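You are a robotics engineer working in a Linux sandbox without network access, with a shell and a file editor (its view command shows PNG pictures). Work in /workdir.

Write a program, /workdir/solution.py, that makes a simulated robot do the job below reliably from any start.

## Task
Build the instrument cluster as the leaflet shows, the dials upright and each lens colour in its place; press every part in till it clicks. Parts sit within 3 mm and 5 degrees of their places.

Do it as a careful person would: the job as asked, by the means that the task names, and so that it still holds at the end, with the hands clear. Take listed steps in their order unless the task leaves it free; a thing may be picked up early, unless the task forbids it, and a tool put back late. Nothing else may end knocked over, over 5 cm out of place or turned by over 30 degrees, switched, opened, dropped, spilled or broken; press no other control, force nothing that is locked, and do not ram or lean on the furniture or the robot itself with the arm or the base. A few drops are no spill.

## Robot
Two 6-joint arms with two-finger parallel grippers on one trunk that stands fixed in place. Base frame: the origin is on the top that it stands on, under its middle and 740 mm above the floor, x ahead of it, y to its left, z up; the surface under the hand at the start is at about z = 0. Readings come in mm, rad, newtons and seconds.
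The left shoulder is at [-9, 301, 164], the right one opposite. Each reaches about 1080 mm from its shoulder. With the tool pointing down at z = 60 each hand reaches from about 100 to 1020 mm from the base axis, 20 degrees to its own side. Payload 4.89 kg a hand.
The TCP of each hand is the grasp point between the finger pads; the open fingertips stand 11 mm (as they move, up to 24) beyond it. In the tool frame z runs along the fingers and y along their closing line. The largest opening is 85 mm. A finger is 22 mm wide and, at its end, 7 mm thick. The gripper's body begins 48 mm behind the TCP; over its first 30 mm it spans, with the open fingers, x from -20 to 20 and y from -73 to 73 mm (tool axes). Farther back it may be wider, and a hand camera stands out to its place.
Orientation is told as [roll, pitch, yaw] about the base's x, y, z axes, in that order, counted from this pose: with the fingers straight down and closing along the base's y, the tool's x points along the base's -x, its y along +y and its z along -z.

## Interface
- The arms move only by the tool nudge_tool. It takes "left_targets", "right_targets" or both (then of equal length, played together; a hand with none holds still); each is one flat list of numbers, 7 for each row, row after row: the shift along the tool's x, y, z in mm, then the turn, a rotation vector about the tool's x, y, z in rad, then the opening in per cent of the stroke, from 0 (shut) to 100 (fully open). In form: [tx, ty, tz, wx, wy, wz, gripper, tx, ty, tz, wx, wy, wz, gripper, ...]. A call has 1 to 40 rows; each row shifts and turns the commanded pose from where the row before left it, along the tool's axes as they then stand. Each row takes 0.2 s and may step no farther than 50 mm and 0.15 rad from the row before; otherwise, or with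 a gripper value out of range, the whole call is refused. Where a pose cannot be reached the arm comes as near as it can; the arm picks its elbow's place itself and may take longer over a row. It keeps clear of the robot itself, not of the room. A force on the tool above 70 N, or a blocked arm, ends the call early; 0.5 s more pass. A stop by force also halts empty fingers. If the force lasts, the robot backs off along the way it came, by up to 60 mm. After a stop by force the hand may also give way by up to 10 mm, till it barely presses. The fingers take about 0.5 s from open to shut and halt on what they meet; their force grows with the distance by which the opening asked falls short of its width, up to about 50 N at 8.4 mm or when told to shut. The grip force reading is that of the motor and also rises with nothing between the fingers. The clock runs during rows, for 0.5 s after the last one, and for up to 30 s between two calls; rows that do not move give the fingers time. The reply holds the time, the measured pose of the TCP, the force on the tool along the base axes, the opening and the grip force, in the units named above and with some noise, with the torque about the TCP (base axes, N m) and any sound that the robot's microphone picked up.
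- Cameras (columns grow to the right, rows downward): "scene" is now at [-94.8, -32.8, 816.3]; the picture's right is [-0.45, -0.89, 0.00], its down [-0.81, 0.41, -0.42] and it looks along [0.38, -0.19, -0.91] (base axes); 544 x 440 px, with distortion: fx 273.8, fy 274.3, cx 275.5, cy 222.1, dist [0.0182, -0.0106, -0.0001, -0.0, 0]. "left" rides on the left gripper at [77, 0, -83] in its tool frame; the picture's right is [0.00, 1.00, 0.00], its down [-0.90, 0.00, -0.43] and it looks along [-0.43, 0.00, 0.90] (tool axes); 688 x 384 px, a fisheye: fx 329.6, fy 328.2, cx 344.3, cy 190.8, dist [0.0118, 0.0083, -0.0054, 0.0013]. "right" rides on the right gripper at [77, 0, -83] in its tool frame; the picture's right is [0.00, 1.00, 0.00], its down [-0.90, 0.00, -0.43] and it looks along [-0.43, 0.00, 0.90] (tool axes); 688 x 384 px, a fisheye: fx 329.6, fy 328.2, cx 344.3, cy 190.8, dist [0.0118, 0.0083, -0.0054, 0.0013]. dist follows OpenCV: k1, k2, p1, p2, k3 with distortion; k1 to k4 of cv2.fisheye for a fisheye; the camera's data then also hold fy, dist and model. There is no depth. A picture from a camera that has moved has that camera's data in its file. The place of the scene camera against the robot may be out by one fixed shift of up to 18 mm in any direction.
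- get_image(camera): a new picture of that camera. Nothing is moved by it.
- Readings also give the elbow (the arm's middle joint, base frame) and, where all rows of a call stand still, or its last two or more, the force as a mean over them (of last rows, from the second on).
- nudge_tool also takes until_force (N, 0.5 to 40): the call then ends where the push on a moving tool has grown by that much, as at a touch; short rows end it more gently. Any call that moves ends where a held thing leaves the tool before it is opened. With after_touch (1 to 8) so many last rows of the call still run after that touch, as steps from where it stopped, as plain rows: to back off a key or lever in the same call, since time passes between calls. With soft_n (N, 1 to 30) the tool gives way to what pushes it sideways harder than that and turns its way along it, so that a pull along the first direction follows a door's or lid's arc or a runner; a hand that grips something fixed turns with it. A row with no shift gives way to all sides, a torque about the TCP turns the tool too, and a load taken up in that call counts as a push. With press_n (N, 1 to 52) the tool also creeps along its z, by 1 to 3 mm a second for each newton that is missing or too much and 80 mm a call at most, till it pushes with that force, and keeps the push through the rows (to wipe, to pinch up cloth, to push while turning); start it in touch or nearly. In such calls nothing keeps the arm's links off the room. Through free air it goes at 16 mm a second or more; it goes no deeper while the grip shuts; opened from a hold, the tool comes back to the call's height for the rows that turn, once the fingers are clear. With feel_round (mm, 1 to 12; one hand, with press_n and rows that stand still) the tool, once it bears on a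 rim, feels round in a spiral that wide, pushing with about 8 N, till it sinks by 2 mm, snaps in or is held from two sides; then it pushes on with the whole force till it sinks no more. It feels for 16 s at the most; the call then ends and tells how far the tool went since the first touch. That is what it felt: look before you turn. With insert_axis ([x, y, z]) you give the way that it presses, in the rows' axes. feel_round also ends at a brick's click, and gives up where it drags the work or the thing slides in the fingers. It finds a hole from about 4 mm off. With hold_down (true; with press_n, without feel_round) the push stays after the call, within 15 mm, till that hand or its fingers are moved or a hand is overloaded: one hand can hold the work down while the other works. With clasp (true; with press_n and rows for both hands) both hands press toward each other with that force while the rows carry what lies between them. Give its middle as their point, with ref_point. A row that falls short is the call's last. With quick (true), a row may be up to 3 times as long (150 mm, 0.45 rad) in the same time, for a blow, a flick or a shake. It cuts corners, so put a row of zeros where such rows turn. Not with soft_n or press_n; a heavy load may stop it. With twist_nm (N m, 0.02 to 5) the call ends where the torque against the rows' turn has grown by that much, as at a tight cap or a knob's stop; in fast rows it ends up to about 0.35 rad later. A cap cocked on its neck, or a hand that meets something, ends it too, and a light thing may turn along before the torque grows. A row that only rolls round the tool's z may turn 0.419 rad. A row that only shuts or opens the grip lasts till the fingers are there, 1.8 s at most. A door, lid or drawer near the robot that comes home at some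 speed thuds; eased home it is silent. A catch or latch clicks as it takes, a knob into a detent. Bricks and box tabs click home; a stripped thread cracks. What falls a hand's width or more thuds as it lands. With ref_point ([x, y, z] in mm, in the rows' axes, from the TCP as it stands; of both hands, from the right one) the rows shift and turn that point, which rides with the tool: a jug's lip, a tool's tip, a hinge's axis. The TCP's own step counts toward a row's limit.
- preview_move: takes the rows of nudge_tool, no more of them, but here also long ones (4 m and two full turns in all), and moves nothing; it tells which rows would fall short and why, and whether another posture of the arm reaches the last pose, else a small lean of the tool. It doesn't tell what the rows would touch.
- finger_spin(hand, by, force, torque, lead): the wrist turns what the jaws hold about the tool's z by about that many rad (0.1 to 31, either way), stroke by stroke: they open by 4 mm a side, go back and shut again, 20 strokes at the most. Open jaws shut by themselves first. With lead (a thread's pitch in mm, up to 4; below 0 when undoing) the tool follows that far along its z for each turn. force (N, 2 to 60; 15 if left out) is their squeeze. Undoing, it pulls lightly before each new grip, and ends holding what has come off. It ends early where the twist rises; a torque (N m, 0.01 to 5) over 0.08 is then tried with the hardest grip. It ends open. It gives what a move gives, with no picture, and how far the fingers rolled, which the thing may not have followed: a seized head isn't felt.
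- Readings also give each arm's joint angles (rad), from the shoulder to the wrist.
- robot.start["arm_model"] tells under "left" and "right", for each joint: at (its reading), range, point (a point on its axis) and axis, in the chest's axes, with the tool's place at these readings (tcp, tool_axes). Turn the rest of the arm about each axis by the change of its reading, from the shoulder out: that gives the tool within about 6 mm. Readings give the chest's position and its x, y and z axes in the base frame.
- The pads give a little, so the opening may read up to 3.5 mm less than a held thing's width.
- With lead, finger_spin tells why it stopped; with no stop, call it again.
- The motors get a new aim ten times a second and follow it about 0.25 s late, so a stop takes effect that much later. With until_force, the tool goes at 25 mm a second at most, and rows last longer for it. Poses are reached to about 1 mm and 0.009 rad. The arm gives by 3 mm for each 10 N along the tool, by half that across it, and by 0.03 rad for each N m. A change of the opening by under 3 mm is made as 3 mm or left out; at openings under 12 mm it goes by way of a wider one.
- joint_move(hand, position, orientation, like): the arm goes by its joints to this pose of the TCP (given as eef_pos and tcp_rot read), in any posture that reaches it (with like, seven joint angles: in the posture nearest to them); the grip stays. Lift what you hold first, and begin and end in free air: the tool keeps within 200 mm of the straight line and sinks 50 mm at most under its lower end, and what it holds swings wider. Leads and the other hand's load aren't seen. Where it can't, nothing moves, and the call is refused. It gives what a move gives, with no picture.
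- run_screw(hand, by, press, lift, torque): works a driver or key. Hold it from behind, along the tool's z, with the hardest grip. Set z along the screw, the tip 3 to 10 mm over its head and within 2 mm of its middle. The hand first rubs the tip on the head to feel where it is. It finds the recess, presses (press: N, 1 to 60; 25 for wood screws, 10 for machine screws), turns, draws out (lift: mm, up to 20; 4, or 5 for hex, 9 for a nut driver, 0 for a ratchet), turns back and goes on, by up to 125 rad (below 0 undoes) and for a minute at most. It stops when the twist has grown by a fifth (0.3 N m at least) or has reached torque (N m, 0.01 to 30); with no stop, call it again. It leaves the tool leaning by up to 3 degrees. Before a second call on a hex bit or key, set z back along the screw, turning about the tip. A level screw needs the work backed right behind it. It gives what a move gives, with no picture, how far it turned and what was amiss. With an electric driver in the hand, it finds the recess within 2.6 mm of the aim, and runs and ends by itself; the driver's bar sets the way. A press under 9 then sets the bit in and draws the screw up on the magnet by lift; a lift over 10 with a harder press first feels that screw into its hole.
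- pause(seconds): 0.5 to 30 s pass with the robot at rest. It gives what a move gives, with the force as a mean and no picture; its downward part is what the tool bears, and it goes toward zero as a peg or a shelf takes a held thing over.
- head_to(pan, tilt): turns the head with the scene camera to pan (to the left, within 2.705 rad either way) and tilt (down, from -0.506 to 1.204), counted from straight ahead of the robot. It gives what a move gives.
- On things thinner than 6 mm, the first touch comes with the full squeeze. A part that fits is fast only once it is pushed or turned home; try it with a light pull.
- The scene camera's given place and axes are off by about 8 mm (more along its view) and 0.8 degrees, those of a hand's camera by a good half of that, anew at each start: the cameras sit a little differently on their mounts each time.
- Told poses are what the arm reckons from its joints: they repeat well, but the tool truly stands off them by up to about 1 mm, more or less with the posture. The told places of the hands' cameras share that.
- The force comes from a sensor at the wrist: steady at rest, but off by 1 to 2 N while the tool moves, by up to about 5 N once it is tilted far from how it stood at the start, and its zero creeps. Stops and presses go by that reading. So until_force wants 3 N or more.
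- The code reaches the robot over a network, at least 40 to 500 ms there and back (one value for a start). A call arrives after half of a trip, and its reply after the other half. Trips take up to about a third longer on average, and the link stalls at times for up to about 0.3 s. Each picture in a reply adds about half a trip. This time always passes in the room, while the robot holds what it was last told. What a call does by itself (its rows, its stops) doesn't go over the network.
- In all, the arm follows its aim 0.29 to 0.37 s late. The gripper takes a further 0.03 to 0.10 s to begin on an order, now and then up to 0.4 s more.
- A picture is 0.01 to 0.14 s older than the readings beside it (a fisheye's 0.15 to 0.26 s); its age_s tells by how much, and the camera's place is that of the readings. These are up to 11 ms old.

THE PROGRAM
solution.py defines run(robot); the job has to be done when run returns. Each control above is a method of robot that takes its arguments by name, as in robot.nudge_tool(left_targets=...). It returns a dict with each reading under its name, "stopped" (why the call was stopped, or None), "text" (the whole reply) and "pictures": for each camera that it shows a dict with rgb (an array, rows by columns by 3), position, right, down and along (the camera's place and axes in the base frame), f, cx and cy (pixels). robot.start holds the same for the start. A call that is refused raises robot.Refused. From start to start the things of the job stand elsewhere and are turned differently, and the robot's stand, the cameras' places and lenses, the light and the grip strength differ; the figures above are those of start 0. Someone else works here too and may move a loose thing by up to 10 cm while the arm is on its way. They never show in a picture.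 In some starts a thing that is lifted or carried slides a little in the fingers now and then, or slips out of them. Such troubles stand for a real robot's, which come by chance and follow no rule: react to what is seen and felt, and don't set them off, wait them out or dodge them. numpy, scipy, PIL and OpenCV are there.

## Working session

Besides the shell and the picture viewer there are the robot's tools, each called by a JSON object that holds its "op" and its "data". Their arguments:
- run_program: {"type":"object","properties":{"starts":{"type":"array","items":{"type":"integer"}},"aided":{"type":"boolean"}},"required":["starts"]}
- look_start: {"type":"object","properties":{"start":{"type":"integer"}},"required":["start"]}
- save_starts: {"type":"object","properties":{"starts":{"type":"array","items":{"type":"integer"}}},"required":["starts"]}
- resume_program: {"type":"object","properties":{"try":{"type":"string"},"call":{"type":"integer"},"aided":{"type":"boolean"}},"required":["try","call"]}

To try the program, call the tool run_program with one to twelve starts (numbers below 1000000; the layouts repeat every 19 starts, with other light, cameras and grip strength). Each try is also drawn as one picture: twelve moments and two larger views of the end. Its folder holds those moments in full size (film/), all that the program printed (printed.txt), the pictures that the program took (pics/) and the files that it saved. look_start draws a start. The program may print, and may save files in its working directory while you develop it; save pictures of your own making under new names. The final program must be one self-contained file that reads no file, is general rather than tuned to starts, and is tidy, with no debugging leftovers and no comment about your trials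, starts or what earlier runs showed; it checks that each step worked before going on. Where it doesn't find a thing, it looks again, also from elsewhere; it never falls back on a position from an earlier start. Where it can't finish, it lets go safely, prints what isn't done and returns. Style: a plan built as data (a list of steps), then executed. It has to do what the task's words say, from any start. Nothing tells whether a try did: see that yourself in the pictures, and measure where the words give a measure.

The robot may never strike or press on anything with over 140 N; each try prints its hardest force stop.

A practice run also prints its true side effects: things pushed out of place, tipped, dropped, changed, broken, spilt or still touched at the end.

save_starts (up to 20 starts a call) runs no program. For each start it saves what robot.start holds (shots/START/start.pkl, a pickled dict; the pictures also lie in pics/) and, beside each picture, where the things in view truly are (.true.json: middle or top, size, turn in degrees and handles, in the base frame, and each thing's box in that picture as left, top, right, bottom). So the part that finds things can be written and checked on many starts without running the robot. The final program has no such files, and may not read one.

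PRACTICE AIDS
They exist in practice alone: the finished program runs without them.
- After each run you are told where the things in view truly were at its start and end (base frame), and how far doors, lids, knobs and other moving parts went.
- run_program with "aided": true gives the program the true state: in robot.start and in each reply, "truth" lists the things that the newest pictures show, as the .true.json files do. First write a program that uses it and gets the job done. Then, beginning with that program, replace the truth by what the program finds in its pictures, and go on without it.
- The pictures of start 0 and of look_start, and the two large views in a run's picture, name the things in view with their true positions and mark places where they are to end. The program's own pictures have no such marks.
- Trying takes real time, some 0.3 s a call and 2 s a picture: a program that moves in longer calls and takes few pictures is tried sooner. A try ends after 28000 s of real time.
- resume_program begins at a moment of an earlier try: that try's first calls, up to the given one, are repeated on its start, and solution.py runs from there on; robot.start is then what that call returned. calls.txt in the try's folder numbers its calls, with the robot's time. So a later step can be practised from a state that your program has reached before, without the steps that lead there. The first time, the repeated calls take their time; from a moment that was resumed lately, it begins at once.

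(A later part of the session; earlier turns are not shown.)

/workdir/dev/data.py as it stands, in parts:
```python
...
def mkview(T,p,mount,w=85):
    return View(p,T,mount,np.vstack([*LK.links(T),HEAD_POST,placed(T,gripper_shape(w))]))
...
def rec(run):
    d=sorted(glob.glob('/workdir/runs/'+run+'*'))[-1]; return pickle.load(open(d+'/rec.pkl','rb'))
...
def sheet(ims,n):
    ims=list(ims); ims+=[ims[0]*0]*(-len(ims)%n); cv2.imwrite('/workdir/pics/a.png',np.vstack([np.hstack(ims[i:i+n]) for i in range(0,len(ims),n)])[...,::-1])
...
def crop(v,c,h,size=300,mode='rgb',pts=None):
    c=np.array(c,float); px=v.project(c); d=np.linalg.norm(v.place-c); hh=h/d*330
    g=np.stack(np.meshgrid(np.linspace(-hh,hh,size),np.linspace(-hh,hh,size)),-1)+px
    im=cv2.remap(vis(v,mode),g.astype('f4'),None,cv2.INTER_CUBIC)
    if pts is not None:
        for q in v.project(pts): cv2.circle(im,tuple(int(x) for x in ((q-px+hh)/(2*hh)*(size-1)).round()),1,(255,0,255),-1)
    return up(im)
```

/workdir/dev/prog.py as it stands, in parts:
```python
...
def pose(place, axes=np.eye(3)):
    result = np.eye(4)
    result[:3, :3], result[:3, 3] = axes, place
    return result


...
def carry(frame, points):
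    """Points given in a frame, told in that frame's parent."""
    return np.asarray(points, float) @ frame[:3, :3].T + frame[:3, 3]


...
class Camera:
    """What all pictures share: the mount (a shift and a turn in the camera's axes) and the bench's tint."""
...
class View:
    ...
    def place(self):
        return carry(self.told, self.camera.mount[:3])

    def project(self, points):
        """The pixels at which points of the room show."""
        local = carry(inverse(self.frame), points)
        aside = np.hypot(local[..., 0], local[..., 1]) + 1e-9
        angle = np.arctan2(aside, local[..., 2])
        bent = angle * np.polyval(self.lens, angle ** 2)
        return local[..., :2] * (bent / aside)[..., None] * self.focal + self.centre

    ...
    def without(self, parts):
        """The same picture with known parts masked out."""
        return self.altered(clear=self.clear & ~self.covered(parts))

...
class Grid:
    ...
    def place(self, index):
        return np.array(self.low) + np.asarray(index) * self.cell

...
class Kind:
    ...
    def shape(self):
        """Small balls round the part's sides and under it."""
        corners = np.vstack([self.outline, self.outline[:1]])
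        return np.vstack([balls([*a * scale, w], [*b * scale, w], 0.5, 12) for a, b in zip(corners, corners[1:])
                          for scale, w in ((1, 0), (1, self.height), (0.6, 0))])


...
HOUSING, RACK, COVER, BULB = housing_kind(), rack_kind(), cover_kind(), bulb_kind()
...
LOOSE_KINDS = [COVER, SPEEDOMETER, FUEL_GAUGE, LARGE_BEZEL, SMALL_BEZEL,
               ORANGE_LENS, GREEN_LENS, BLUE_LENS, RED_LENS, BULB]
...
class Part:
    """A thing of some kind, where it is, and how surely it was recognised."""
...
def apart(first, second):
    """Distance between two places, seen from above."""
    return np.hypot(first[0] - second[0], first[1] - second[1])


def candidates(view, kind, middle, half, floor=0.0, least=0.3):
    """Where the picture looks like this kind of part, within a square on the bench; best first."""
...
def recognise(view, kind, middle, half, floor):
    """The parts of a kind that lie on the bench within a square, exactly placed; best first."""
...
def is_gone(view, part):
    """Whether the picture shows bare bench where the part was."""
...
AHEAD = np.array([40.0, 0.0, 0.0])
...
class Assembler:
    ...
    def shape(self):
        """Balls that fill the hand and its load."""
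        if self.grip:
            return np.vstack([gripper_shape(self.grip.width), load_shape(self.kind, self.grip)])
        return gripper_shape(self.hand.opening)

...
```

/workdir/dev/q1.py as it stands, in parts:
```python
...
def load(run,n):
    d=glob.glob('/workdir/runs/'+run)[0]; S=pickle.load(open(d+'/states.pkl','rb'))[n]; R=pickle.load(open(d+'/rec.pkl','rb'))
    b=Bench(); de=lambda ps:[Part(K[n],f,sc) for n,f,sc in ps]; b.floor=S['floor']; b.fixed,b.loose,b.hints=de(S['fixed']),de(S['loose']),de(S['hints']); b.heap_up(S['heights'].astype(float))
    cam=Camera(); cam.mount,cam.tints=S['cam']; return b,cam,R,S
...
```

View /workdir/dev/e.png

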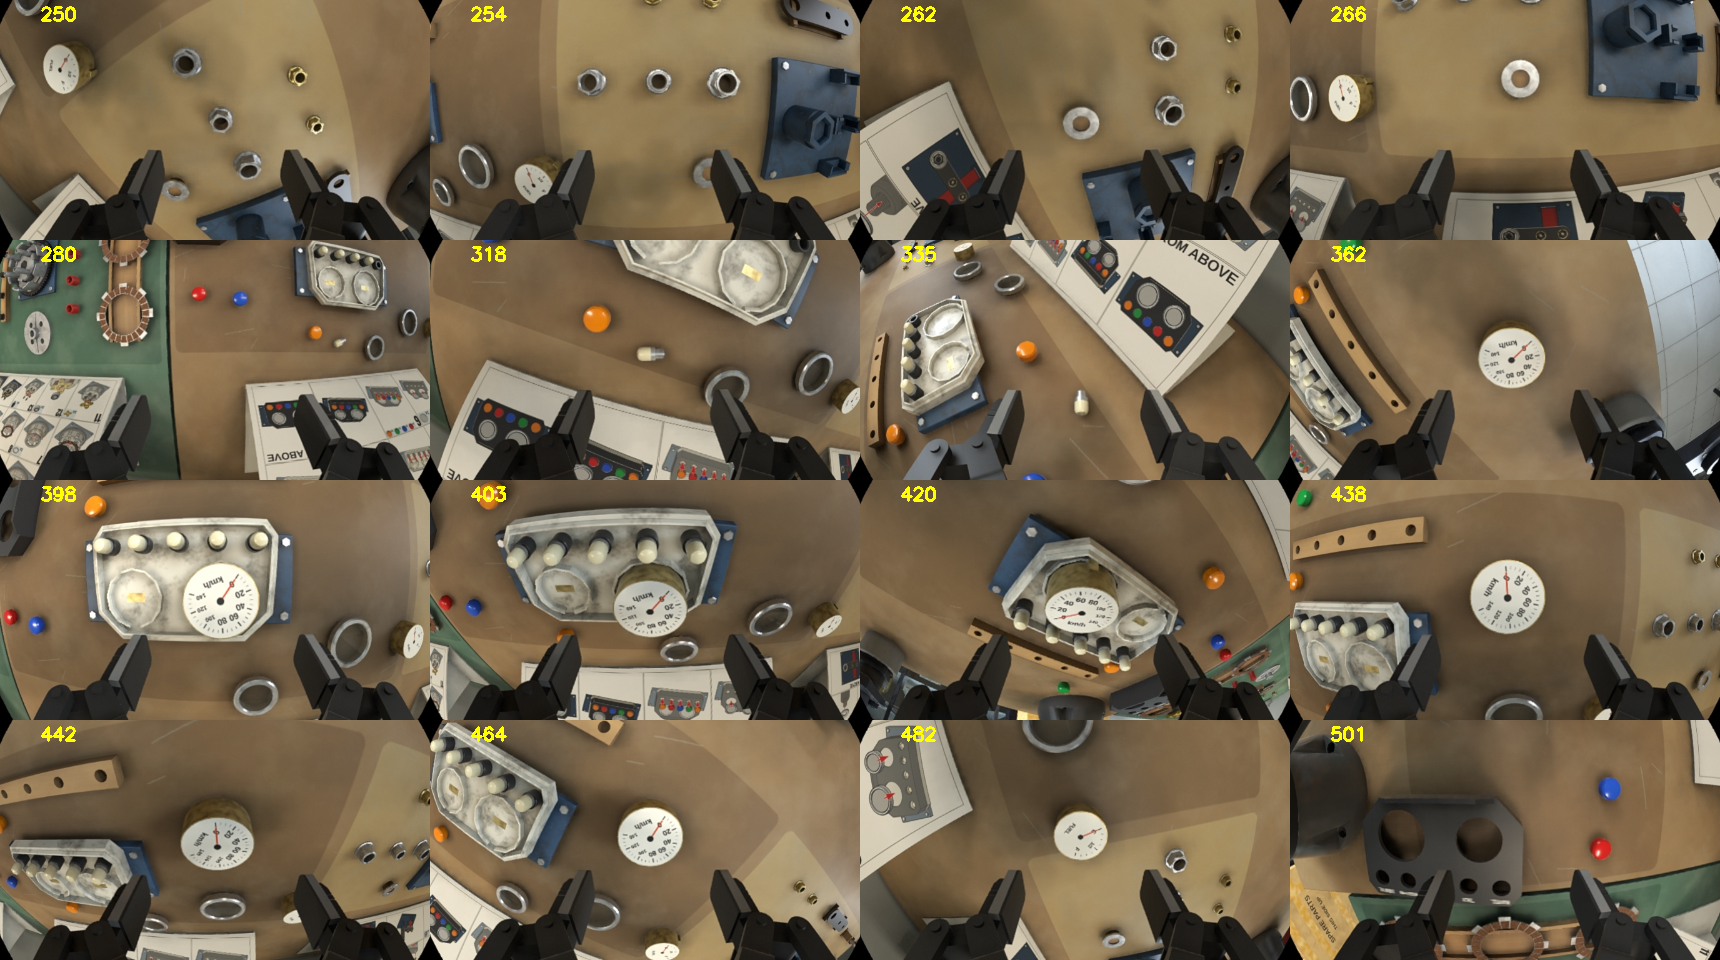

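```bash
cd /workdir; dev/build.sh dev/t_log.py; cat dev/lg.sh dev/ls.sh; cat src/g_plan.py
```

```text
2156 solution.py
#!/bin/bash
# lg.sh RUN : condensed log
for d in /workdir/runs/$1*; do echo "== $d"; sed -e 's/stopped in row [0-9]* (right hand): //; s/the force on the tool changed.*/TOUCH/; s/it sank and bears.*/SANK/; s/truth-belief/t-b/; s/   */ /g; s/; the commanded.*//' $d/log.txt | awk '/preview:/{n++; if(n>2) next} !/preview:/{if(n>2) print "   ("n" previews)"; n=0} {print}' | cut -c1-200; done
#!/bin/bash
# ls.sh RUN : only the troubles
for d in /workdir/runs/$1*; do echo "== $d"; grep -E "DROP|LOCATED|SAY|GAVE|RETRIEVED.*False|limit|PRESS_HOME" $d/log.txt | sed -e "s/'foot_top_z'/z/; s/'centre'://; s/'//g; s/\.0\([],]\)/\1/g; s/   */ /g; s/; the commanded.*//; s/SAY The [a-z ]* for [a-z0-9 ]*:/ /; s/ cpu [0-9]*$//" | cut -c1-190; done
# ---------------------------------------------------------------------------------------------
# The plan, as the leaflet shows it, and the choice of grips and ways
# ---------------------------------------------------------------------------------------------

@dataclass(eq=False)
class Step:
    """One part to put in: the leaflet's picture, the place in the housing's frame, its underside's height, the push.

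    A keyed part goes in only upright; one that hides covers what went in before it."""
    picture: int
    kind: Kind
    where: str
    place: tuple
    height: float
    push: float
    keyed: bool = False
    hover: float = 15.0
    hides: bool = False


SHORT_OF_LIP = (LEFT_WELL[0] - 0.8, LEFT_WELL[1])  # the speedometer's key barely clears the housing's far lip
LENS_ROW = [ORANGE_LENS, GREEN_LENS, BLUE_LENS, RED_LENS, ORANGE_LENS]
PLAN = [
    *(Step(1, BULB, f"socket {n + 1}", SOCKETS[n], 20.0, 42) for n in (4, 3, 2, 1, 0)),
    Step(2, SPEEDOMETER, "the left well", SHORT_OF_LIP, 15.5, 48, keyed=True),
    Step(2, FUEL_GAUGE, "the right well", RIGHT_WELL, 15.5, 48, keyed=True),
    Step(3, COVER, "the housing", (0, 0), 21.5, 48, keyed=True, hover=30, hides=True),
    Step(4, LARGE_BEZEL, "the left window", LEFT_WELL, 43.5, 45),
    Step(4, SMALL_BEZEL, "the right window", RIGHT_WELL, 43.5, 45),
    *(Step(5, LENS_ROW[n], f"hole {n + 1}", SOCKETS[n], 42.5, 35) for n in (1, 3, 0, 2, 4)),
]
AMPLE_ROOM, AMPLE_FREEDOM, SURE_FREEDOM = 5.0, 40.0, 32.0
GIVE = 16.0  # how far the arm gives under its hardest push
TAKING, LETTING_GO = (5, 8, 14), (4, 7, 11)  # how much wider than a part the fingers may open


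@dataclass(eq=False)
class Stance:
    """A grip on a part: the tool's pose, its way up, the fingers' opening, their room and the arm's own freedom."""
    part: Part
    grip: Grip
    tool: np.ndarray
    way_up: np.ndarray
    opening: float
    room: float
    freedom: float
    score: float

    def above(self, height):
        return shifted(self.tool, height * self.way_up)

    @property
    def lookout(self):
        """From where the camera sees the part."""
        return shifted(self.above(45), -25 * self.tool[:3, 2])


def load_shape(kind, grip):
    """Balls that fill a held part, in the tool frame."""
    return placed(inverse(grip.hold), kind.shape)


def righted(kind, tilt, grip):
    """The least tilt to which a held stray can be turned and still be set down, and the grip as it is then."""
    inside = inverse(turned_over(kind, tilt)) @ grip.hold
    for left in np.linspace(0, tilt, 61):
        hold = turned_over(kind, left) @ inside
        hand = placed(hold, gripper_shape(grip.width + LETTING_GO[-1]))
        if -hold[2, 2] > 0.45 and (hand[:, 2] - margined(hand[:, 3])).min() > -1:
            break
    return left, Grip(hold, grip.width, 0.0, False)


class Planner:
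    """Chooses grips, resting places and ways. It keeps in mind the stances that failed and the places used."""

    def __init__(self, linkage, bench):
        self.linkage, self.bench, self.tried, self.rested = linkage, bench, [], []

    def stance(self, part, grip, gapes=TAKING, give=0.0):
        """Rate a grip on a part, with the best of the openings; None if the arm cannot stand so.

        To push, the arm must be free to aim lower than it stands, by as much as it gives."""
        gapes, but = (gapes, None) if grip.drag is None else ((0,), part)
        tool, shape = part.frame @ grip.hold, gripper_shape(grip.width + gapes[-1])
        freedom = min(self.linkage.room(shifted(tool, -give * UP), shape), AMPLE_FREEDOM)
        if freedom <= 0 or self.bench.room(self.linkage.links(tool)[1]) < 3:
            return None
        way_up, higher = UP, self.linkage.room(shifted(tool, 45 * UP), shape)
        if not give and higher < min(freedom - 1, SURE_FREEDOM):
            aslant = tool[:3, 2] / tool[2, 2]
            way_up, higher = max((way_up, higher), (aslant, self.linkage.room(shifted(tool, 45 * aslant), shape)),
                                 key=lambda pair: pair[1])
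        freedom = min(freedom, higher)
        if freedom <= 0:
            return None
        room, gape = max((min(self.bench.room(placed(tool, gripper_shape(grip.width + gape)), but),
                              gape / 2 or AMPLE_ROOM, AMPLE_ROOM), gape) for gape in gapes)
        unlikeness = [np.linalg.norm([*(other.tool[:3, 3] - tool[:3, 3]) / 16, *turn_between(other.tool, tool) / 0.6])
                      for other in self.tried if other.grip.width == grip.width]
        failures = sum(max(0, 1 - measure) for measure in unlikeness)
        score = (room + min(freedom / 10, freedom / 3 - 3) - 3 * abs(grip.lean) - 2 * grip.edge - 4 * failures
                 - 0.1 * abs(self.linkage.posture(tool)[5]))
        return Stance(part, grip, tool, way_up, grip.width + gape, room, freedom, score)

    def ranked(self, pairs, gapes=TAKING, give=0.0):
        """The possible stances for pairs of part and grip; best first."""
        stances = (self.stance(part, grip, gapes, give) for part, grip in pairs)
        return sorted((stance for stance in stances if stance and stance.room > -0.5), key=lambda stance: -stance.score)

    def picks(self, part, fits):
        """Stances with the grips that fit for putting a part in, or with those that do not."""
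        return self.ranked((part, grip) for grip in part.kind.grips if grip.fits == fits)

    def presses(self, part, leans=LEANS[:5], give=GIVE):
        """Stances with the fingertips on top of a part."""
        point, height, opening = part.kind.top
        top = inverse(part.frame) @ pose(carry(part.frame, point) + height * UP)
        return self.ranked([(part, replace(grip, hold=top @ grip.hold, drag=np.zeros(3)))
                            for grip in grips((0, 0), opening, 0, ANY_YAW, leans, rise=0.01)], give=give)

    def drags(self, part):
        """Stances to draw a hemmed-in part to where the fingers have room; a bulb slides only endwise."""
        stances, outline = self.presses(part, LEANS, 0.0), part.kind.shape[:, :2]
        core = carry(part.frame, np.insert(outline - 2.5 * unit(outline), 2, 3.0, 1))
        for length, yaw in itertools.product((12, 20, 40, 70), ENDWISE if part.kind is BULB else ANY_YAW[::2]):
            drag = length * heading(part.yaw + yaw)
            distances = self.bench.distance(np.linspace(core, core + drag, length // 2).reshape(-1, 3), part)
            squeezes = np.maximum(3 - distances, 0).reshape(length // 2, -1).sum(1)
            if squeezes.max() > squeezes[0] + 1:
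                continue
            frame, part.frame = part.frame, shifted(part.frame, drag)
            roomy = any(stance.room > 3 and stance.freedom > 20 for stance in self.picks(part, False))
            ends = [self.stance(part, stance.grip) for stance in stances[:12]] if roomy else []
            part.frame = frame
            for stance in [stance for stance, end in zip(stances, ends) if end and end.room > 2][:3]:
                yield replace(stance, grip=replace(stance.grip, drag=drag))

    def seat(self, step, yaw=0.0):
        """A step's part as it stands when it is home."""
        place = pose([*step.place, step.height], about_z(yaw))
        return Part(step.kind, self.bench.fixed[0].frame @ place @ step.kind.upright)

    def seats(self, step, grip):
        """The stances in which a part, held so, is home; best first."""
        yaws = [0.0] if step.keyed else ANY_YAW
        return self.ranked([(self.seat(step, yaw), grip) for yaw in yaws], LETTING_GO, GIVE)

    def takes(self, step, part):
        """Stances to take a part in: first those that serve to put it in, then those that serve to move it.

        Dragging is preferred to a cramped grip, unless the part has not followed."""
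        def serves(stance):
            return not stance.grip.fits or any(seat.room > 0.3 and seat.freedom > SURE_FREEDOM
                                               for seat in self.seats(step, stance.grip))

        direct = self.picks(part, True)
        best = [stance for stance in direct if stance.room >= 2.4 and stance.freedom > 15 and not self.tried]
        yield from filter(serves, best)
        others = sorted((stance for stance in direct + self.picks(part, False) if stance not in best),
                        key=lambda stance: -stance.score - stance.grip.fits)
        good = [stance for stance in others if stance.room >= 1.2 and stance.score > 0][:12]
        yield from filter(serves, good)
        drags = itertools.islice(self.drags(part), 9)
        cramped = filter(serves, (stance for stance in others if stance not in good))
        sticks = sum(stance.grip.drag is not None for stance in self.tried) > 1
        yield from itertools.chain(cramped, drags) if sticks else itertools.chain(drags, cramped)

    def rescues(self, stray, parts):
        """Stances to take a toppled part in; the farther it can then be righted, the better."""
        def worth(stance):
            left = abs(righted(stray.kind, stray.tilt, stance.grip)[0])
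            return stance.score - 20 * left - 4 * stance.grip.edge - 20 * (stance.room < 1.2)

        return sorted(self.ranked((part, grip) for part in parts for grip in part.kind.grips), key=worth, reverse=True)

    def rests(self, kind, grip, near):
        """Stances to lay a held part down in, where it can be taken again with a grip that fits."""
        spots = Grid((140, -600), (460, 20), 20.0).points(self.bench.floor).reshape(-1, 3)
        free = self.bench.distance(spots + 3 * UP) - min(kind.radius, 55)
        reach = np.linalg.norm((spots - self.linkage.shoulder)[:, :2], axis=1)
        cost = 0.15 * np.maximum(340 - reach, 0) + 0.03 * np.linalg.norm(spots - near, axis=1) - np.minimum(free, 45)
        cost += 25 * (cdist(spots, np.reshape(self.rested, (-1, 3))) < 70).sum(1)
        for index in (index for index in np.argsort(cost) if free[index] > 6):
            parts = [Part(kind, pose(spots[index], about_z(yaw)), 1.0) for yaw in ANY_YAW[::2]]
            parts = [part for part in parts if self.bench.distance(carry(part.frame, kind.shape[:, :3])).min() > 6]
            for stance in self.ranked([(part, grip) for part in parts], LETTING_GO):
                again = (self.stance(stance.part, other, (14,)) for other in kind.grips if other.fits)
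                if stance.room > 3 and any(new and new.room > 4 and new.freedom > SURE_FREEDOM for new in again):
                    yield stance

    def ways(self, start, goal, shape, loaded):
        """Ways up, across and down to the goal that keep clear of everything; the lowest first.

        A load follows the lie of the land, so that it has not far to fall."""
        def underside(tool):
            ends = placed(tool, shape)
            return (ends[:, 2] - ends[:, 3]).min() - self.bench.floor

        def raised(tool, height):
            return shifted(tool, (height - underside(tool)) * UP)

        def stretched(tool):
            return self.linkage.tool(np.maximum(self.linkage.posture(tool), [-np.inf, 300] + [-np.inf] * 4))

        def clear(tool):
            return (self.bench.room(np.vstack([placed(tool, shape), self.linkage.links(tool)[1]])) > 8
                    and self.linkage.room(tool, shape) > 0)

        def clear_height(tool, low):
            heights = (low + more for more in (0, 8, 18, 28, 40, 55, 80, 130))
            return next((height for height in heights if clear(raised(tool, height))), low)

        ramps = -25 * np.maximum(np.abs(np.arange(-8, 9)) - 1, 0)
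        for roundabout, least in itertools.product((False, True), (18 if loaded else 40, 60, 120)):
            corners = [start, stretched(start), stretched(goal), goal] if roundabout else [start, goal]
            track = [start] + [tool for ends in zip(corners, corners[1:]) for tool in self.linkage.swing(*ends)]
            heights = [clear_height(tool, max(least, 0 if loaded and 0 < k < len(track) - 1 else underside(tool)))
                       for k, tool in enumerate(track)]
            heights = ndimage.grey_dilation(np.array(heights, float), structure=ramps, mode="nearest")
            way = list(map(raised, track, heights))
            if all(map(clear, way)):
                yield [way[0], *way, way[-1], goal]
```

{"op": "run_program", "data": {"starts": [181], "aided": true}}

```text
start 181: the program ran to its end; ended at 1301 s after 782 calls; force stops 0; side effects: none; picture: runs/071_start181/film.png
truly, at the start (base frame, mm): warning bulb middle [223.0, -116.0, 6.0], turned 9.0 degrees; warning bulb middle [167.0, -381.0, 6.0], turned -146.0 degrees; warning bulb middle [137.0, -262.0, 6.0], turned -123.0 degrees; warning bulb middle [338.0, -433.0, 6.0], turned 74.0 degrees; warning bulb middle [454.0, -269.0, 6.0], turned -67.0 degrees; speedometer middle [75.0, -157.0, 13.0], turned -16.0 degrees; fuel gauge middle [407.0, 26.0, 13.0], turned 37.0 degrees; cluster cover middle [216.0, -497.0, 20.0], turned -7.0 degrees; large bezel middle [405.0, -76.0, 7.0], turned -32.0 degrees; small bezel middle [462.0, -182.0, 7.0], turned 20.0 degrees; orange lens middle [439.0, -323.0, 8.0], turned -83.0 degrees; green lens middle [157.0, -335.0, 8.0], turned 144.0 degrees; blue lens middle [389.0, -449.0, 8.0], turned 49.0 degrees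; red lens middle [381.0, -511.0, 8.0], turned 33.0 degrees; orange lens middle [261.0, -347.0, 8.0], turned -31.0 degrees; leaflet middle [613.0, -224.0, 133.0], turned -88.0 degrees
truly, at the end (base frame, mm): warning bulb middle [307.0, -319.0, 32.0], turned 60.0 degrees; warning bulb middle [307.0, -255.0, 32.0], turned 55.0 degrees; warning bulb middle [307.0, -191.0, 32.0], turned -2.0 degrees; speedometer middle [356.0, -220.0, 29.0], turned -90.0 degrees; fuel gauge middle [356.0, -297.0, 29.0], turned -89.0 degrees; cluster cover middle [339.0, -255.0, 42.0], turned -90.0 degrees; large bezel middle [354.0, -220.0, 50.0], turned -45.0 degrees; small bezel middle [354.0, -297.0, 50.0], turned 7.0 degrees; orange lens middle [307.0, -319.0, 51.0], turned -143.0 degrees; green lens middle [307.0, -223.0, 51.0], turned -96.0 degrees; blue lens middle [307.0, -255.0, 51.0], turned 146.0 degrees; red lens middle [307.0, -287.0, 51.0], turned 61.0 degrees; orange lens middle [307.0, -191.0, 51.0], turned -121.0 degrees; leaflet middle [613.0, -224.0, 133.0], turned -88.0 degrees; friction plate middle [275.0, -635.0, 12.0], turned -90.0 degrees; friction plate middle [408.0, -635.0, 12.0], turned -90.0 degrees
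The bulb for socket 4: stopped in row 35 (right hand): the held thing left the tool; the commanded pose is now the measured one.
The speedometer for the left well: it did not click.
calls 782 clock 1301.2 cpu 117
```

```bash
cd /workdir && dev/lg.sh 071 | awk '/STEP bulb socket 4/,/STEP fuel/' | grep -v "down miss\|release miss\|gripped" | cut -c1-170
```

```text
 97 151 STEP bulb socket 4
 101 159 take at [ 166 -381 1] az36 lean0.80 w12 fit0 edge0 room5.0 free11 score 0.83
 116 183 {'until_force': 5} [ 439.8 -406.6 26.9] F [1. 1. 3.] w 12.5 [] TOUCH
 116 183 lowered at [ 440 -400 1] az-89 lean0.80 w12 fit0 edge0 room5.0 free40 miss [-0.2 -0.1 0.2]
 123 195 take at [ 439 -399 1] az89 lean1.05 w12 fit1 edge0 room5.0 free40 score 0.95
 130 209 {} [ 315.1 -271.4 72.4] F [ 1. -1. -0.] w 0.0 [] the held thing left the tool
 130 209 SAY The bulb for socket 4: the held thing left the tool
 132 211 LOCATE bulb cpu 36
 132 211 SEARCH bulb
 224 340 LOCATED bulb [ 388.5 -402.3 6.7] axis [-0.99 0.16 0. ] tilt 0 score 3.8 TRUE {'centre': [390.0, -404.0, 6.0], 'yaw': -100.0, 'tilt': 90, 'foot_top_z': [-2.0, 14.
 224 340 RETRIEVED bulb False
 228 350 take at [ 388 -403 1] az-9 lean0.00 w12 fit0 edge0 room5.0 free40 score 0.82
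 238 366 {'until_force': 5} [ 460. -255.4 36.2] F [-0. -0. 1.] w 12.5 [] TOUCH
 238 366 lowered at [ 460 -260 1] az-89 lean0.00 w12 fit0 edge0 room5.0 free40 miss [-0. 0.2 9.3]
 246 380 take at [ 467 -263 1] az-256 lean1.05 w12 fit1 edge0 room5.0 free40 score 0.94
 256 399 {'until_force': 5} [ 314.6 -272.1 58.8] F [-0. -1. -1.] w 11.9 [] TOUCH
 256 399 lowered at [ 303 -292 33] az-119 lean1.05 w12 fit1 edge0 room4.1 free40 miss [0.2 0.1 4.9]
 257 409 {'press_n': 42, 'feel_round': 4} [ 315.9 -270.2 50.2] F [ 0. -1. 2.] w 11.9 ['heard: snap'] SANK
 261 413 STEP bulb socket 3
 265 422 take at [ 337 -432 1] az-14 lean0.00 w24 fit0 edge0 room5.0 free40 score 0.95
 273 434 {'until_force': 5} [ 440.5 -400. 26.6] F [1. 0. 1.] w 24.1 [] TOUCH
 273 434 lowered at [ 440 -400 1] az0 lean0.00 w24 fit0 edge0 room5.0 free40 miss [0.3 0.1 0. ]
 280 443 take at [ 441 -399 1] az89 lean1.05 w12 fit1 edge0 room5.0 free40 score 0.96
 289 462 {'until_force': 5} [ 314.5 -239.9 59.7] F [ 1. -1. -0.] w 11.9 [] TOUCH
 289 462 lowered at [ 303 -260 33] az-119 lean1.05 w12 fit1 edge0 room4.9 free40 miss [0.1 0.4 5.6]
 290 479 {'press_n': 42, 'feel_round': 4} [ 315.2 -238.1 53.7] F [ 10. -11. 9.] w 11.9 [] 
 291 482 {'press_n': 52} [ 316.6 -237. 45.9] F [ 5. -11. 43.] w 11.9 ['heard: snap'] 
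 295 487 STEP bulb socket 2
 320 530 SURVEY
 361 593 take at [ 137 -261 1] az-122 lean-0.30 w12 fit0 edge0 room5.0 free40 score 0.94
 371 610 {'until_force': 5} [181.7 -99. 29.2] F [1. 1. 1.] w 11.9 [] TOUCH
 371 610 lowered at [ 180 -100 1] az29 lean-0.30 w12 fit0 edge0 room5.0 free40 miss [0.3 0. 0.2]
 378 618 take at [181 -99 1] az29 lean1.05 w12 fit1 edge0 room5.0 free40 score 0.94
 389 637 {'until_force': 5} [ 314.8 -208. 54.1] F [ 0. -1. 0.] w 11.9 [] TOUCH
 389 637 lowered at [ 303 -228 33] az-119 lean1.05 w12 fit1 edge0 room3.2 free40 miss [0.4 0.1 0.7]
 390 645 {'press_n': 42, 'feel_round': 4} [ 316.1 -206.1 49.8] F [ 1. -1. 2.] w 11.9 ['heard: snap'] SANK
 394 649 STEP bulb socket 1
 398 655 take at [ 425 -279 1] az-68 lean0.00 w12 fit0 edge0 room5.0 free40 score 0.91
 407 669 {'until_force': 5} [ 440.8 -405.8 26.3] F [ 0. -0. 1.] w 12.5 [] TOUCH
 407 669 lowered at [ 440 -400 1] az-90 lean0.00 w12 fit0 edge0 room5.0 free40 miss [ 0.8 -0.3 0.1]
 414 676 take at [ 438 -401 1] az-88 lean1.05 w12 fit1 edge0 room5.0 free40 score 0.93
 426 696 {'until_force': 5} [ 314. -175.7 58.9] F [-2. 1. -1.] w 12.5 [] TOUCH
 426 696 lowered at [ 303 -196 33] az-119 lean1.05 w12 fit1 edge0 room2.0 free40 miss [-0.4 0.1 5. ]
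 427 706 {'press_n': 42, 'feel_round': 4} [ 315.1 -174.2 52. ] F [-0. -1. 2.] w 12.5 ['heard: snap'] SANK
 431 709 STEP speedometer the left well
 435 717 take at [ 74 -159 1] az62 lean0.00 w55 fit1 edge0 room5.0 free40 score 0.94
 444 734 {'until_force': 5} [ 352.4 -219.1 58.1] F [ 0. 0. -0.] w 55.7 [] TOUCH
 444 734 lowered at [ 352 -219 16] az-12 lean0.00 w55 fit1 edge0 room5.0 free40 miss [-0.1 0.4 7.5]
 445 747 {'press_n': 48, 'feel_round': 4} [ 351.1 -219.7 44.9] F [-2. 0. 4.] w 55.1 [] SANK
 446 750 {'press_n': 52} [ 351.1 -219.6 43.8] F [-12. -0. 50.] w 55.1 [] 
 460 768 {'until_force': 5} [ 351.7 -218.8 69.8] F [-0. -0. 1.] w 37.1 [] TOUCH
 460 768 lowered at [ 352 -219 16] DRAG[0. 0. 0.] az15 lean0.00 w37 fit0 edge0 room5.0 free40 miss [-0.5 0.7 4.7]
 461 770 {'press_n': 31.2} [ 351.2 -218.4 69.3] F [-11. -2. 31.] w 35.7 [] 
 462 773 {'press_n': 52} [ 351.1 -218.6 67.5] F [-18. -3. 51.] w 40.3 [] 
 463 776 {} [ 348.8 -219.2 69.6] F [-2. -0. 3.] w 33.6 [] the held thing left the tool
 465 777 PRESS_HOME speedometer False
 465 777 SAY The speedometer for the left well: it did not click.
 467 778 LOCATE speedometer cpu 94
 492 812 LOCATED speedometer [ 353.8 -219.5 32.9] axis [-0.11 -0.04 0.99] tilt 0 score 1.8 TRUE {'centre': [356.0, -219.0, 33.0], 'yaw': -64.0, 'tilt': 6, 'foot_top_z': [
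 494 820 rescue at [ 354 -219 20] az14 lean0.00 w55 fit1 edge0 room5.0 free40
 503 835 {'until_force': 5} [280.6 -79.5 37.4] F [1. 1. 0.] w 56.0 [] TOUCH
 503 835 lowered at [280 -80 1] az47 lean0.00 w55 fit1 edge0 room5.0 free40 miss [ 0.1 -0. 1.9]
 506 838 RETRIEVED speedometer True
 506 838 LOCATE speedometer cpu 96
 531 875 LOCATED speedometer [280. -81.8 13.1] axis [0. 0. 1.] tilt 0 score 2.6 TRUE {'centre': [282.0, -80.0, 13.0], 'yaw': -32.0, 'tilt': 0, 'foot_top_z': [0.0, 26.0]} 
 531 875 RETRIEVED speedometer False
 535 882 take at [280 -82 1] az33 lean0.00 w55 fit1 edge0 room5.0 free40 score 0.93
 543 896 {'until_force': 5} [ 352.8 -219.4 52.7] F [-0. 0. 3.] w 55.1 [] TOUCH
 543 896 lowered at [ 352 -219 16] az-24 lean0.00 w55 fit1 edge0 room5.0 free40 miss [0.8 0.1 2. ]
 544 903 {'press_n': 48, 'feel_round': 4} [ 352.6 -219.3 51.4] F [1. 0. 1.] w 55.1 ['heard: snap'] SANK
 548 906 STEP fuel gauge the right well
```

```bash
cd /workdir/dev && cat > s6.py <<'E'
from data import *
d=glob.glob('/workdir/runs/'+sys.argv[1]+'*')[0]; ST=pickle.load(open(d+'/states.pkl','rb')); R=pickle.load(open(d+'/rec.pkl','rb'))
for n,S in list(ST.items())[:5]:
    print(n,'loose',[(tuple(f[:2,3].round().astype(int).tolist()),round(float(s),2)) for k,f,s in S['loose'] if k=='bulb'],'hints',[(tuple(f[:2,3].round().astype(int).tolist()),round(float(s),2)) for k,f,s in S['hints'] if k=='bulb'])
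S=ST[min(ST)]; cam=Camera(); cam.mount,cam.tints=S['cam']; H=Part(HOUSING,S['fixed'][0][1])
V=[mkview(r['tool'],r['pic'],cam,85).without([H]) for r in R[:9]]
ims=[]
for at in eval(sys.argv[2]):
    at=np.r_[at,S['floor']]
    for i,v in enumerate(V):
        c=[p for p in candidates(v,BULB,at,10,S['floor'],0.05)]
        allc=[p for p in candidates(v,BULB,v.place+AHEAD,300,S['floor']) if apart(p.place,v.place)<1.25*(v.place[2]-S['floor'])]
        rank=[k for k,p in enumerate(allc) if apart(p.place,at)<8]
        r=[p for p in recognise(v,BULB,at,10,S['floor'])]
        print(at[:2],i,'dist %d'%apart(v.place,at),'cand',[round(float(p.score),2) for p in c],'rank',rank,'of',len(allc),'rec',[(p.place[:2].round().tolist(),round(float(p.score),2)) for p in r],'gone',[is_gone(v,p) for p in [Part(BULB,pose(at))]])
E
python3 s6.py 071 "[(454,-269),(137,-262)]"
```

```text
74 loose [((223, -116), 1.0), ((337, -432), 0.97), ((137, -262), 0.97), ((165, -381), 1.0)] hints [((312, 76), 0.44), ((396, 187), 0.44), ((301, 202), 0.4)]
97 loose [((165, -381), 1.0), ((337, -432), 0.97), ((137, -262), 0.97)] hints [((396, 187), 0.44), ((312, 76), 0.44), ((301, 202), 0.4)]
261 loose [((337, -431), 0.97), ((425, -280), 0.86)] hints [((396, 187), 0.44), ((312, 76), 0.44), ((301, 202), 0.4)]
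295 loose [] hints [((396, 187), 0.44), ((312, 76), 0.44), ((301, 202), 0.4)]
394 loose [((424, -279), 0.88)] hints [((303, 89), 0.46), ((396, 187), 0.44), ((309, 138), 0.43), ((311, 76), 0.42)]
[ 454. -269.] 0 dist 217 cand [0.92] rank [1] of 41 rec [([454.0, -268.0], 0.92)] gone [np.False_]
[ 454. -269.] 1 dist 34 cand [0.95] rank [1] of 44 rec [([453.0, -268.0], 0.95)] gone [np.False_]
[ 454. -269.] 2 dist 246 cand [0.96] rank [0] of 50 rec [([454.0, -269.0], 0.96)] gone [np.False_]
[ 454. -269.] 3 dist 338 cand [0.23] rank [] of 24 rec [] gone [np.False_]
[ 454. -269.] 4 dist 418 cand [0.12, 0.12, 0.12] rank [] of 16 rec [] gone [np.False_]
[ 454. -269.] 5 dist 367 cand [0.12, 0.12, 0.12] rank [] of 11 rec [] gone [np.False_]
[ 454. -269.] 6 dist 211 cand [0.97] rank [3] of 28 rec [([454.0, -268.0], 0.97)] gone [np.False_]
[ 454. -269.] 7 dist 301 cand [0.12, 0.12, 0.12] rank [] of 30 rec [] gone [np.False_]
[ 454. -269.] 8 dist 442 cand [0.12, 0.12, 0.12] rank [] of 36 rec [] gone [np.False_]
[ 137. -262.] 0 dist 361 cand [0.12, 0.12, 0.12] rank [] of 41 rec [] gone [np.False_]
[ 137. -262.] 1 dist 285 cand [0.12, 0.12, 0.12] rank [] of 44 rec [] gone [np.False_]
[ 137. -262.] 2 dist 371 cand [0.12, 0.12, 0.12] rank [] of 50 rec [] gone [np.False_]
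[ 137. -262.] 3 dist 278 cand [0.95] rank [1] of 24 rec [([136.0, -263.0], 0.81)] gone [np.False_]
[ 137. -262.] 4 dist 248 cand [0.99] rank [1] of 16 rec [([137.0, -261.0], 0.87)] gone [np.False_]
[ 137. -262.] 5 dist 73 cand [0.99] rank [1] of 11 rec [([136.0, -262.0], 0.86)] gone [np.False_]
[ 137. -262.] 6 dist 106 cand [0.97] rank [1] of 28 rec [([137.0, -262.0], 0.97)] gone [np.False_]
[ 137. -262.] 7 dist 245 cand [0.17, 0.12] rank [] of 30 rec [] gone [np.False_]
[ 137. -262.] 8 dist 311 cand [0.12, 0.12, 0.12] rank [] of 36 rec [] gone [np.False_]
```

```bash
cd /workdir/dev && cat > s7.py <<'E'
from data import *
d=glob.glob('/workdir/runs/'+sys.argv[1]+'*')[0]; ST=pickle.load(open(d+'/states.pkl','rb')); R=pickle.load(open(d+'/rec.pkl','rb'))
S=ST[min(ST)]; cam=Camera(); cam.mount,cam.tints=S['cam']; H=Part(HOUSING,S['fixed'][0][1]); K={k.name:k for k in LOOSE_KINDS+[HOUSING,RACK]}
print([(k,f[:2,3].round().tolist(),round(float(s),2)) for k,f,s in S['loose']+S['fixed']])
ims=[]
for lo,hi,at in eval(sys.argv[2]):
    RR=[r for r in R if lo<=r['n']<=hi][:9]
    V=[mkview(r['tool'],r['pic'],cam,round(r['width'])).without([H]) for r in RR]
    at=np.r_[at,S['floor']]
    ps=[p for v in V for p in recognise(v,BULB,at,10,S['floor'])] or [Part(BULB,[f for k,f,s in S['loose'] if apart(f[:2,3],at)<8][0])]
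    for p in ps[:2]:
        g=[i for i,v in enumerate(V) if is_gone(v,p)]; print(at,'gone in',[(RR[i]['n'],V[i].place.round(),V[i].project(p.place).round()) for i in g])
        ims+=[crop(V[i],p.place,40,200,pts=carry(p.frame,BULB.shape[:,:3])) for i in g]
if ims: sheet(ims,6)
E
python3 s7.py 071 "[(0,40,(454,-269)),(132,224,(137,-262)),(132,224,(425,-280)),(261,295,(425,-280))]"; grep -n "def sheet" -A8 data.py
```

```text
[('large bezel', [405.0, -75.0], 0.99), ('small bezel', [461.0, -182.0], 1.0), ('speedometer', [74.0, -159.0], 0.98), ('fuel gauge', [407.0, 25.0], 0.97), ('red lens', [381.0, -510.0], 0.97), ('bulb', [223.0, -116.0], 1.0), ('green lens', [156.0, -335.0], 0.99), ('bulb', [337.0, -432.0], 0.97), ('bulb', [137.0, -262.0], 0.97), ('blue lens', [389.0, -448.0], 1.0), ('orange lens', [438.0, -322.0], 0.94), ('bulb', [165.0, -381.0], 1.0), ('orange lens', [260.0, -347.0], 0.93), ('cover', [216.0, -498.0], 0.75), ('housing', [337.0, -255.0], 0.57), ('rack', [223.0, -250.0], 0.89)]
[ 454.         -269.            0.84921587] gone in []
[ 454.         -269.            0.84921587] gone in []
[ 137.         -262.            0.84921587] gone in []
[ 137.         -262.            0.84921587] gone in []
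67:def sheet(ims,n):
68-    ims=list(ims); ims+=[ims[0]*0]*(-len(ims)%n); cv2.imwrite('/workdir/pics/a.png',np.vstack([np.hstack(ims[i:i+n]) for i in range(0,len(ims),n)])[...,::-1])
69-def bench_of(run,n):
70-    d=sorted(glob.glob('/workdir/runs/'+run+'*'))[-1]; S=pickle.load(open(d+'/states.pkl','rb'))[n]; K={k.name:k for k in LOOSE_KINDS+[HOUSING,RACK]}; b=Bench(); de=lambda ps:[Part(K[n],f,s) for n,f,s in ps]
71-    b.floor=S['floor']; b.fixed,b.loose,b.hints=de(S['fixed']),de(S['loose']),de(S['hints']); b.heap_up(S['heights'].astype(float)); return b,S
72-LKL=Linkage(START,"left"); LK.others=np.vstack([HEAD_POST,LKL.links(LKL.tool([-0.55,280,640,0,0,0.5]))[0]])
73-def crop(v,c,h,size=300,mode='rgb',pts=None):
74-    c=np.array(c,float); px=v.project(c); d=np.linalg.norm(v.place-c); hh=h/d*330
75-    g=np.stack(np.meshgrid(np.linspace(-hh,hh,size),np.linspace(-hh,hh,size)),-1)+pxTraceback (most recent call last):
  File "/workdir/dev/s7.py", line 10, in <module>
    ps=[p for v in V for p in recognise(v,BULB,at,10,S['floor'])] or [Part(BULB,[f for k,f,s in S['loose'] if apart(f[:2,3],at)<8][0])]
                                                                                ~~~~~~~~~~~~~~~~~~~~~~~~~~~~~~~~~~~~~~~~~~~~~~~~~~^^^
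IndexError: list index out of range
```

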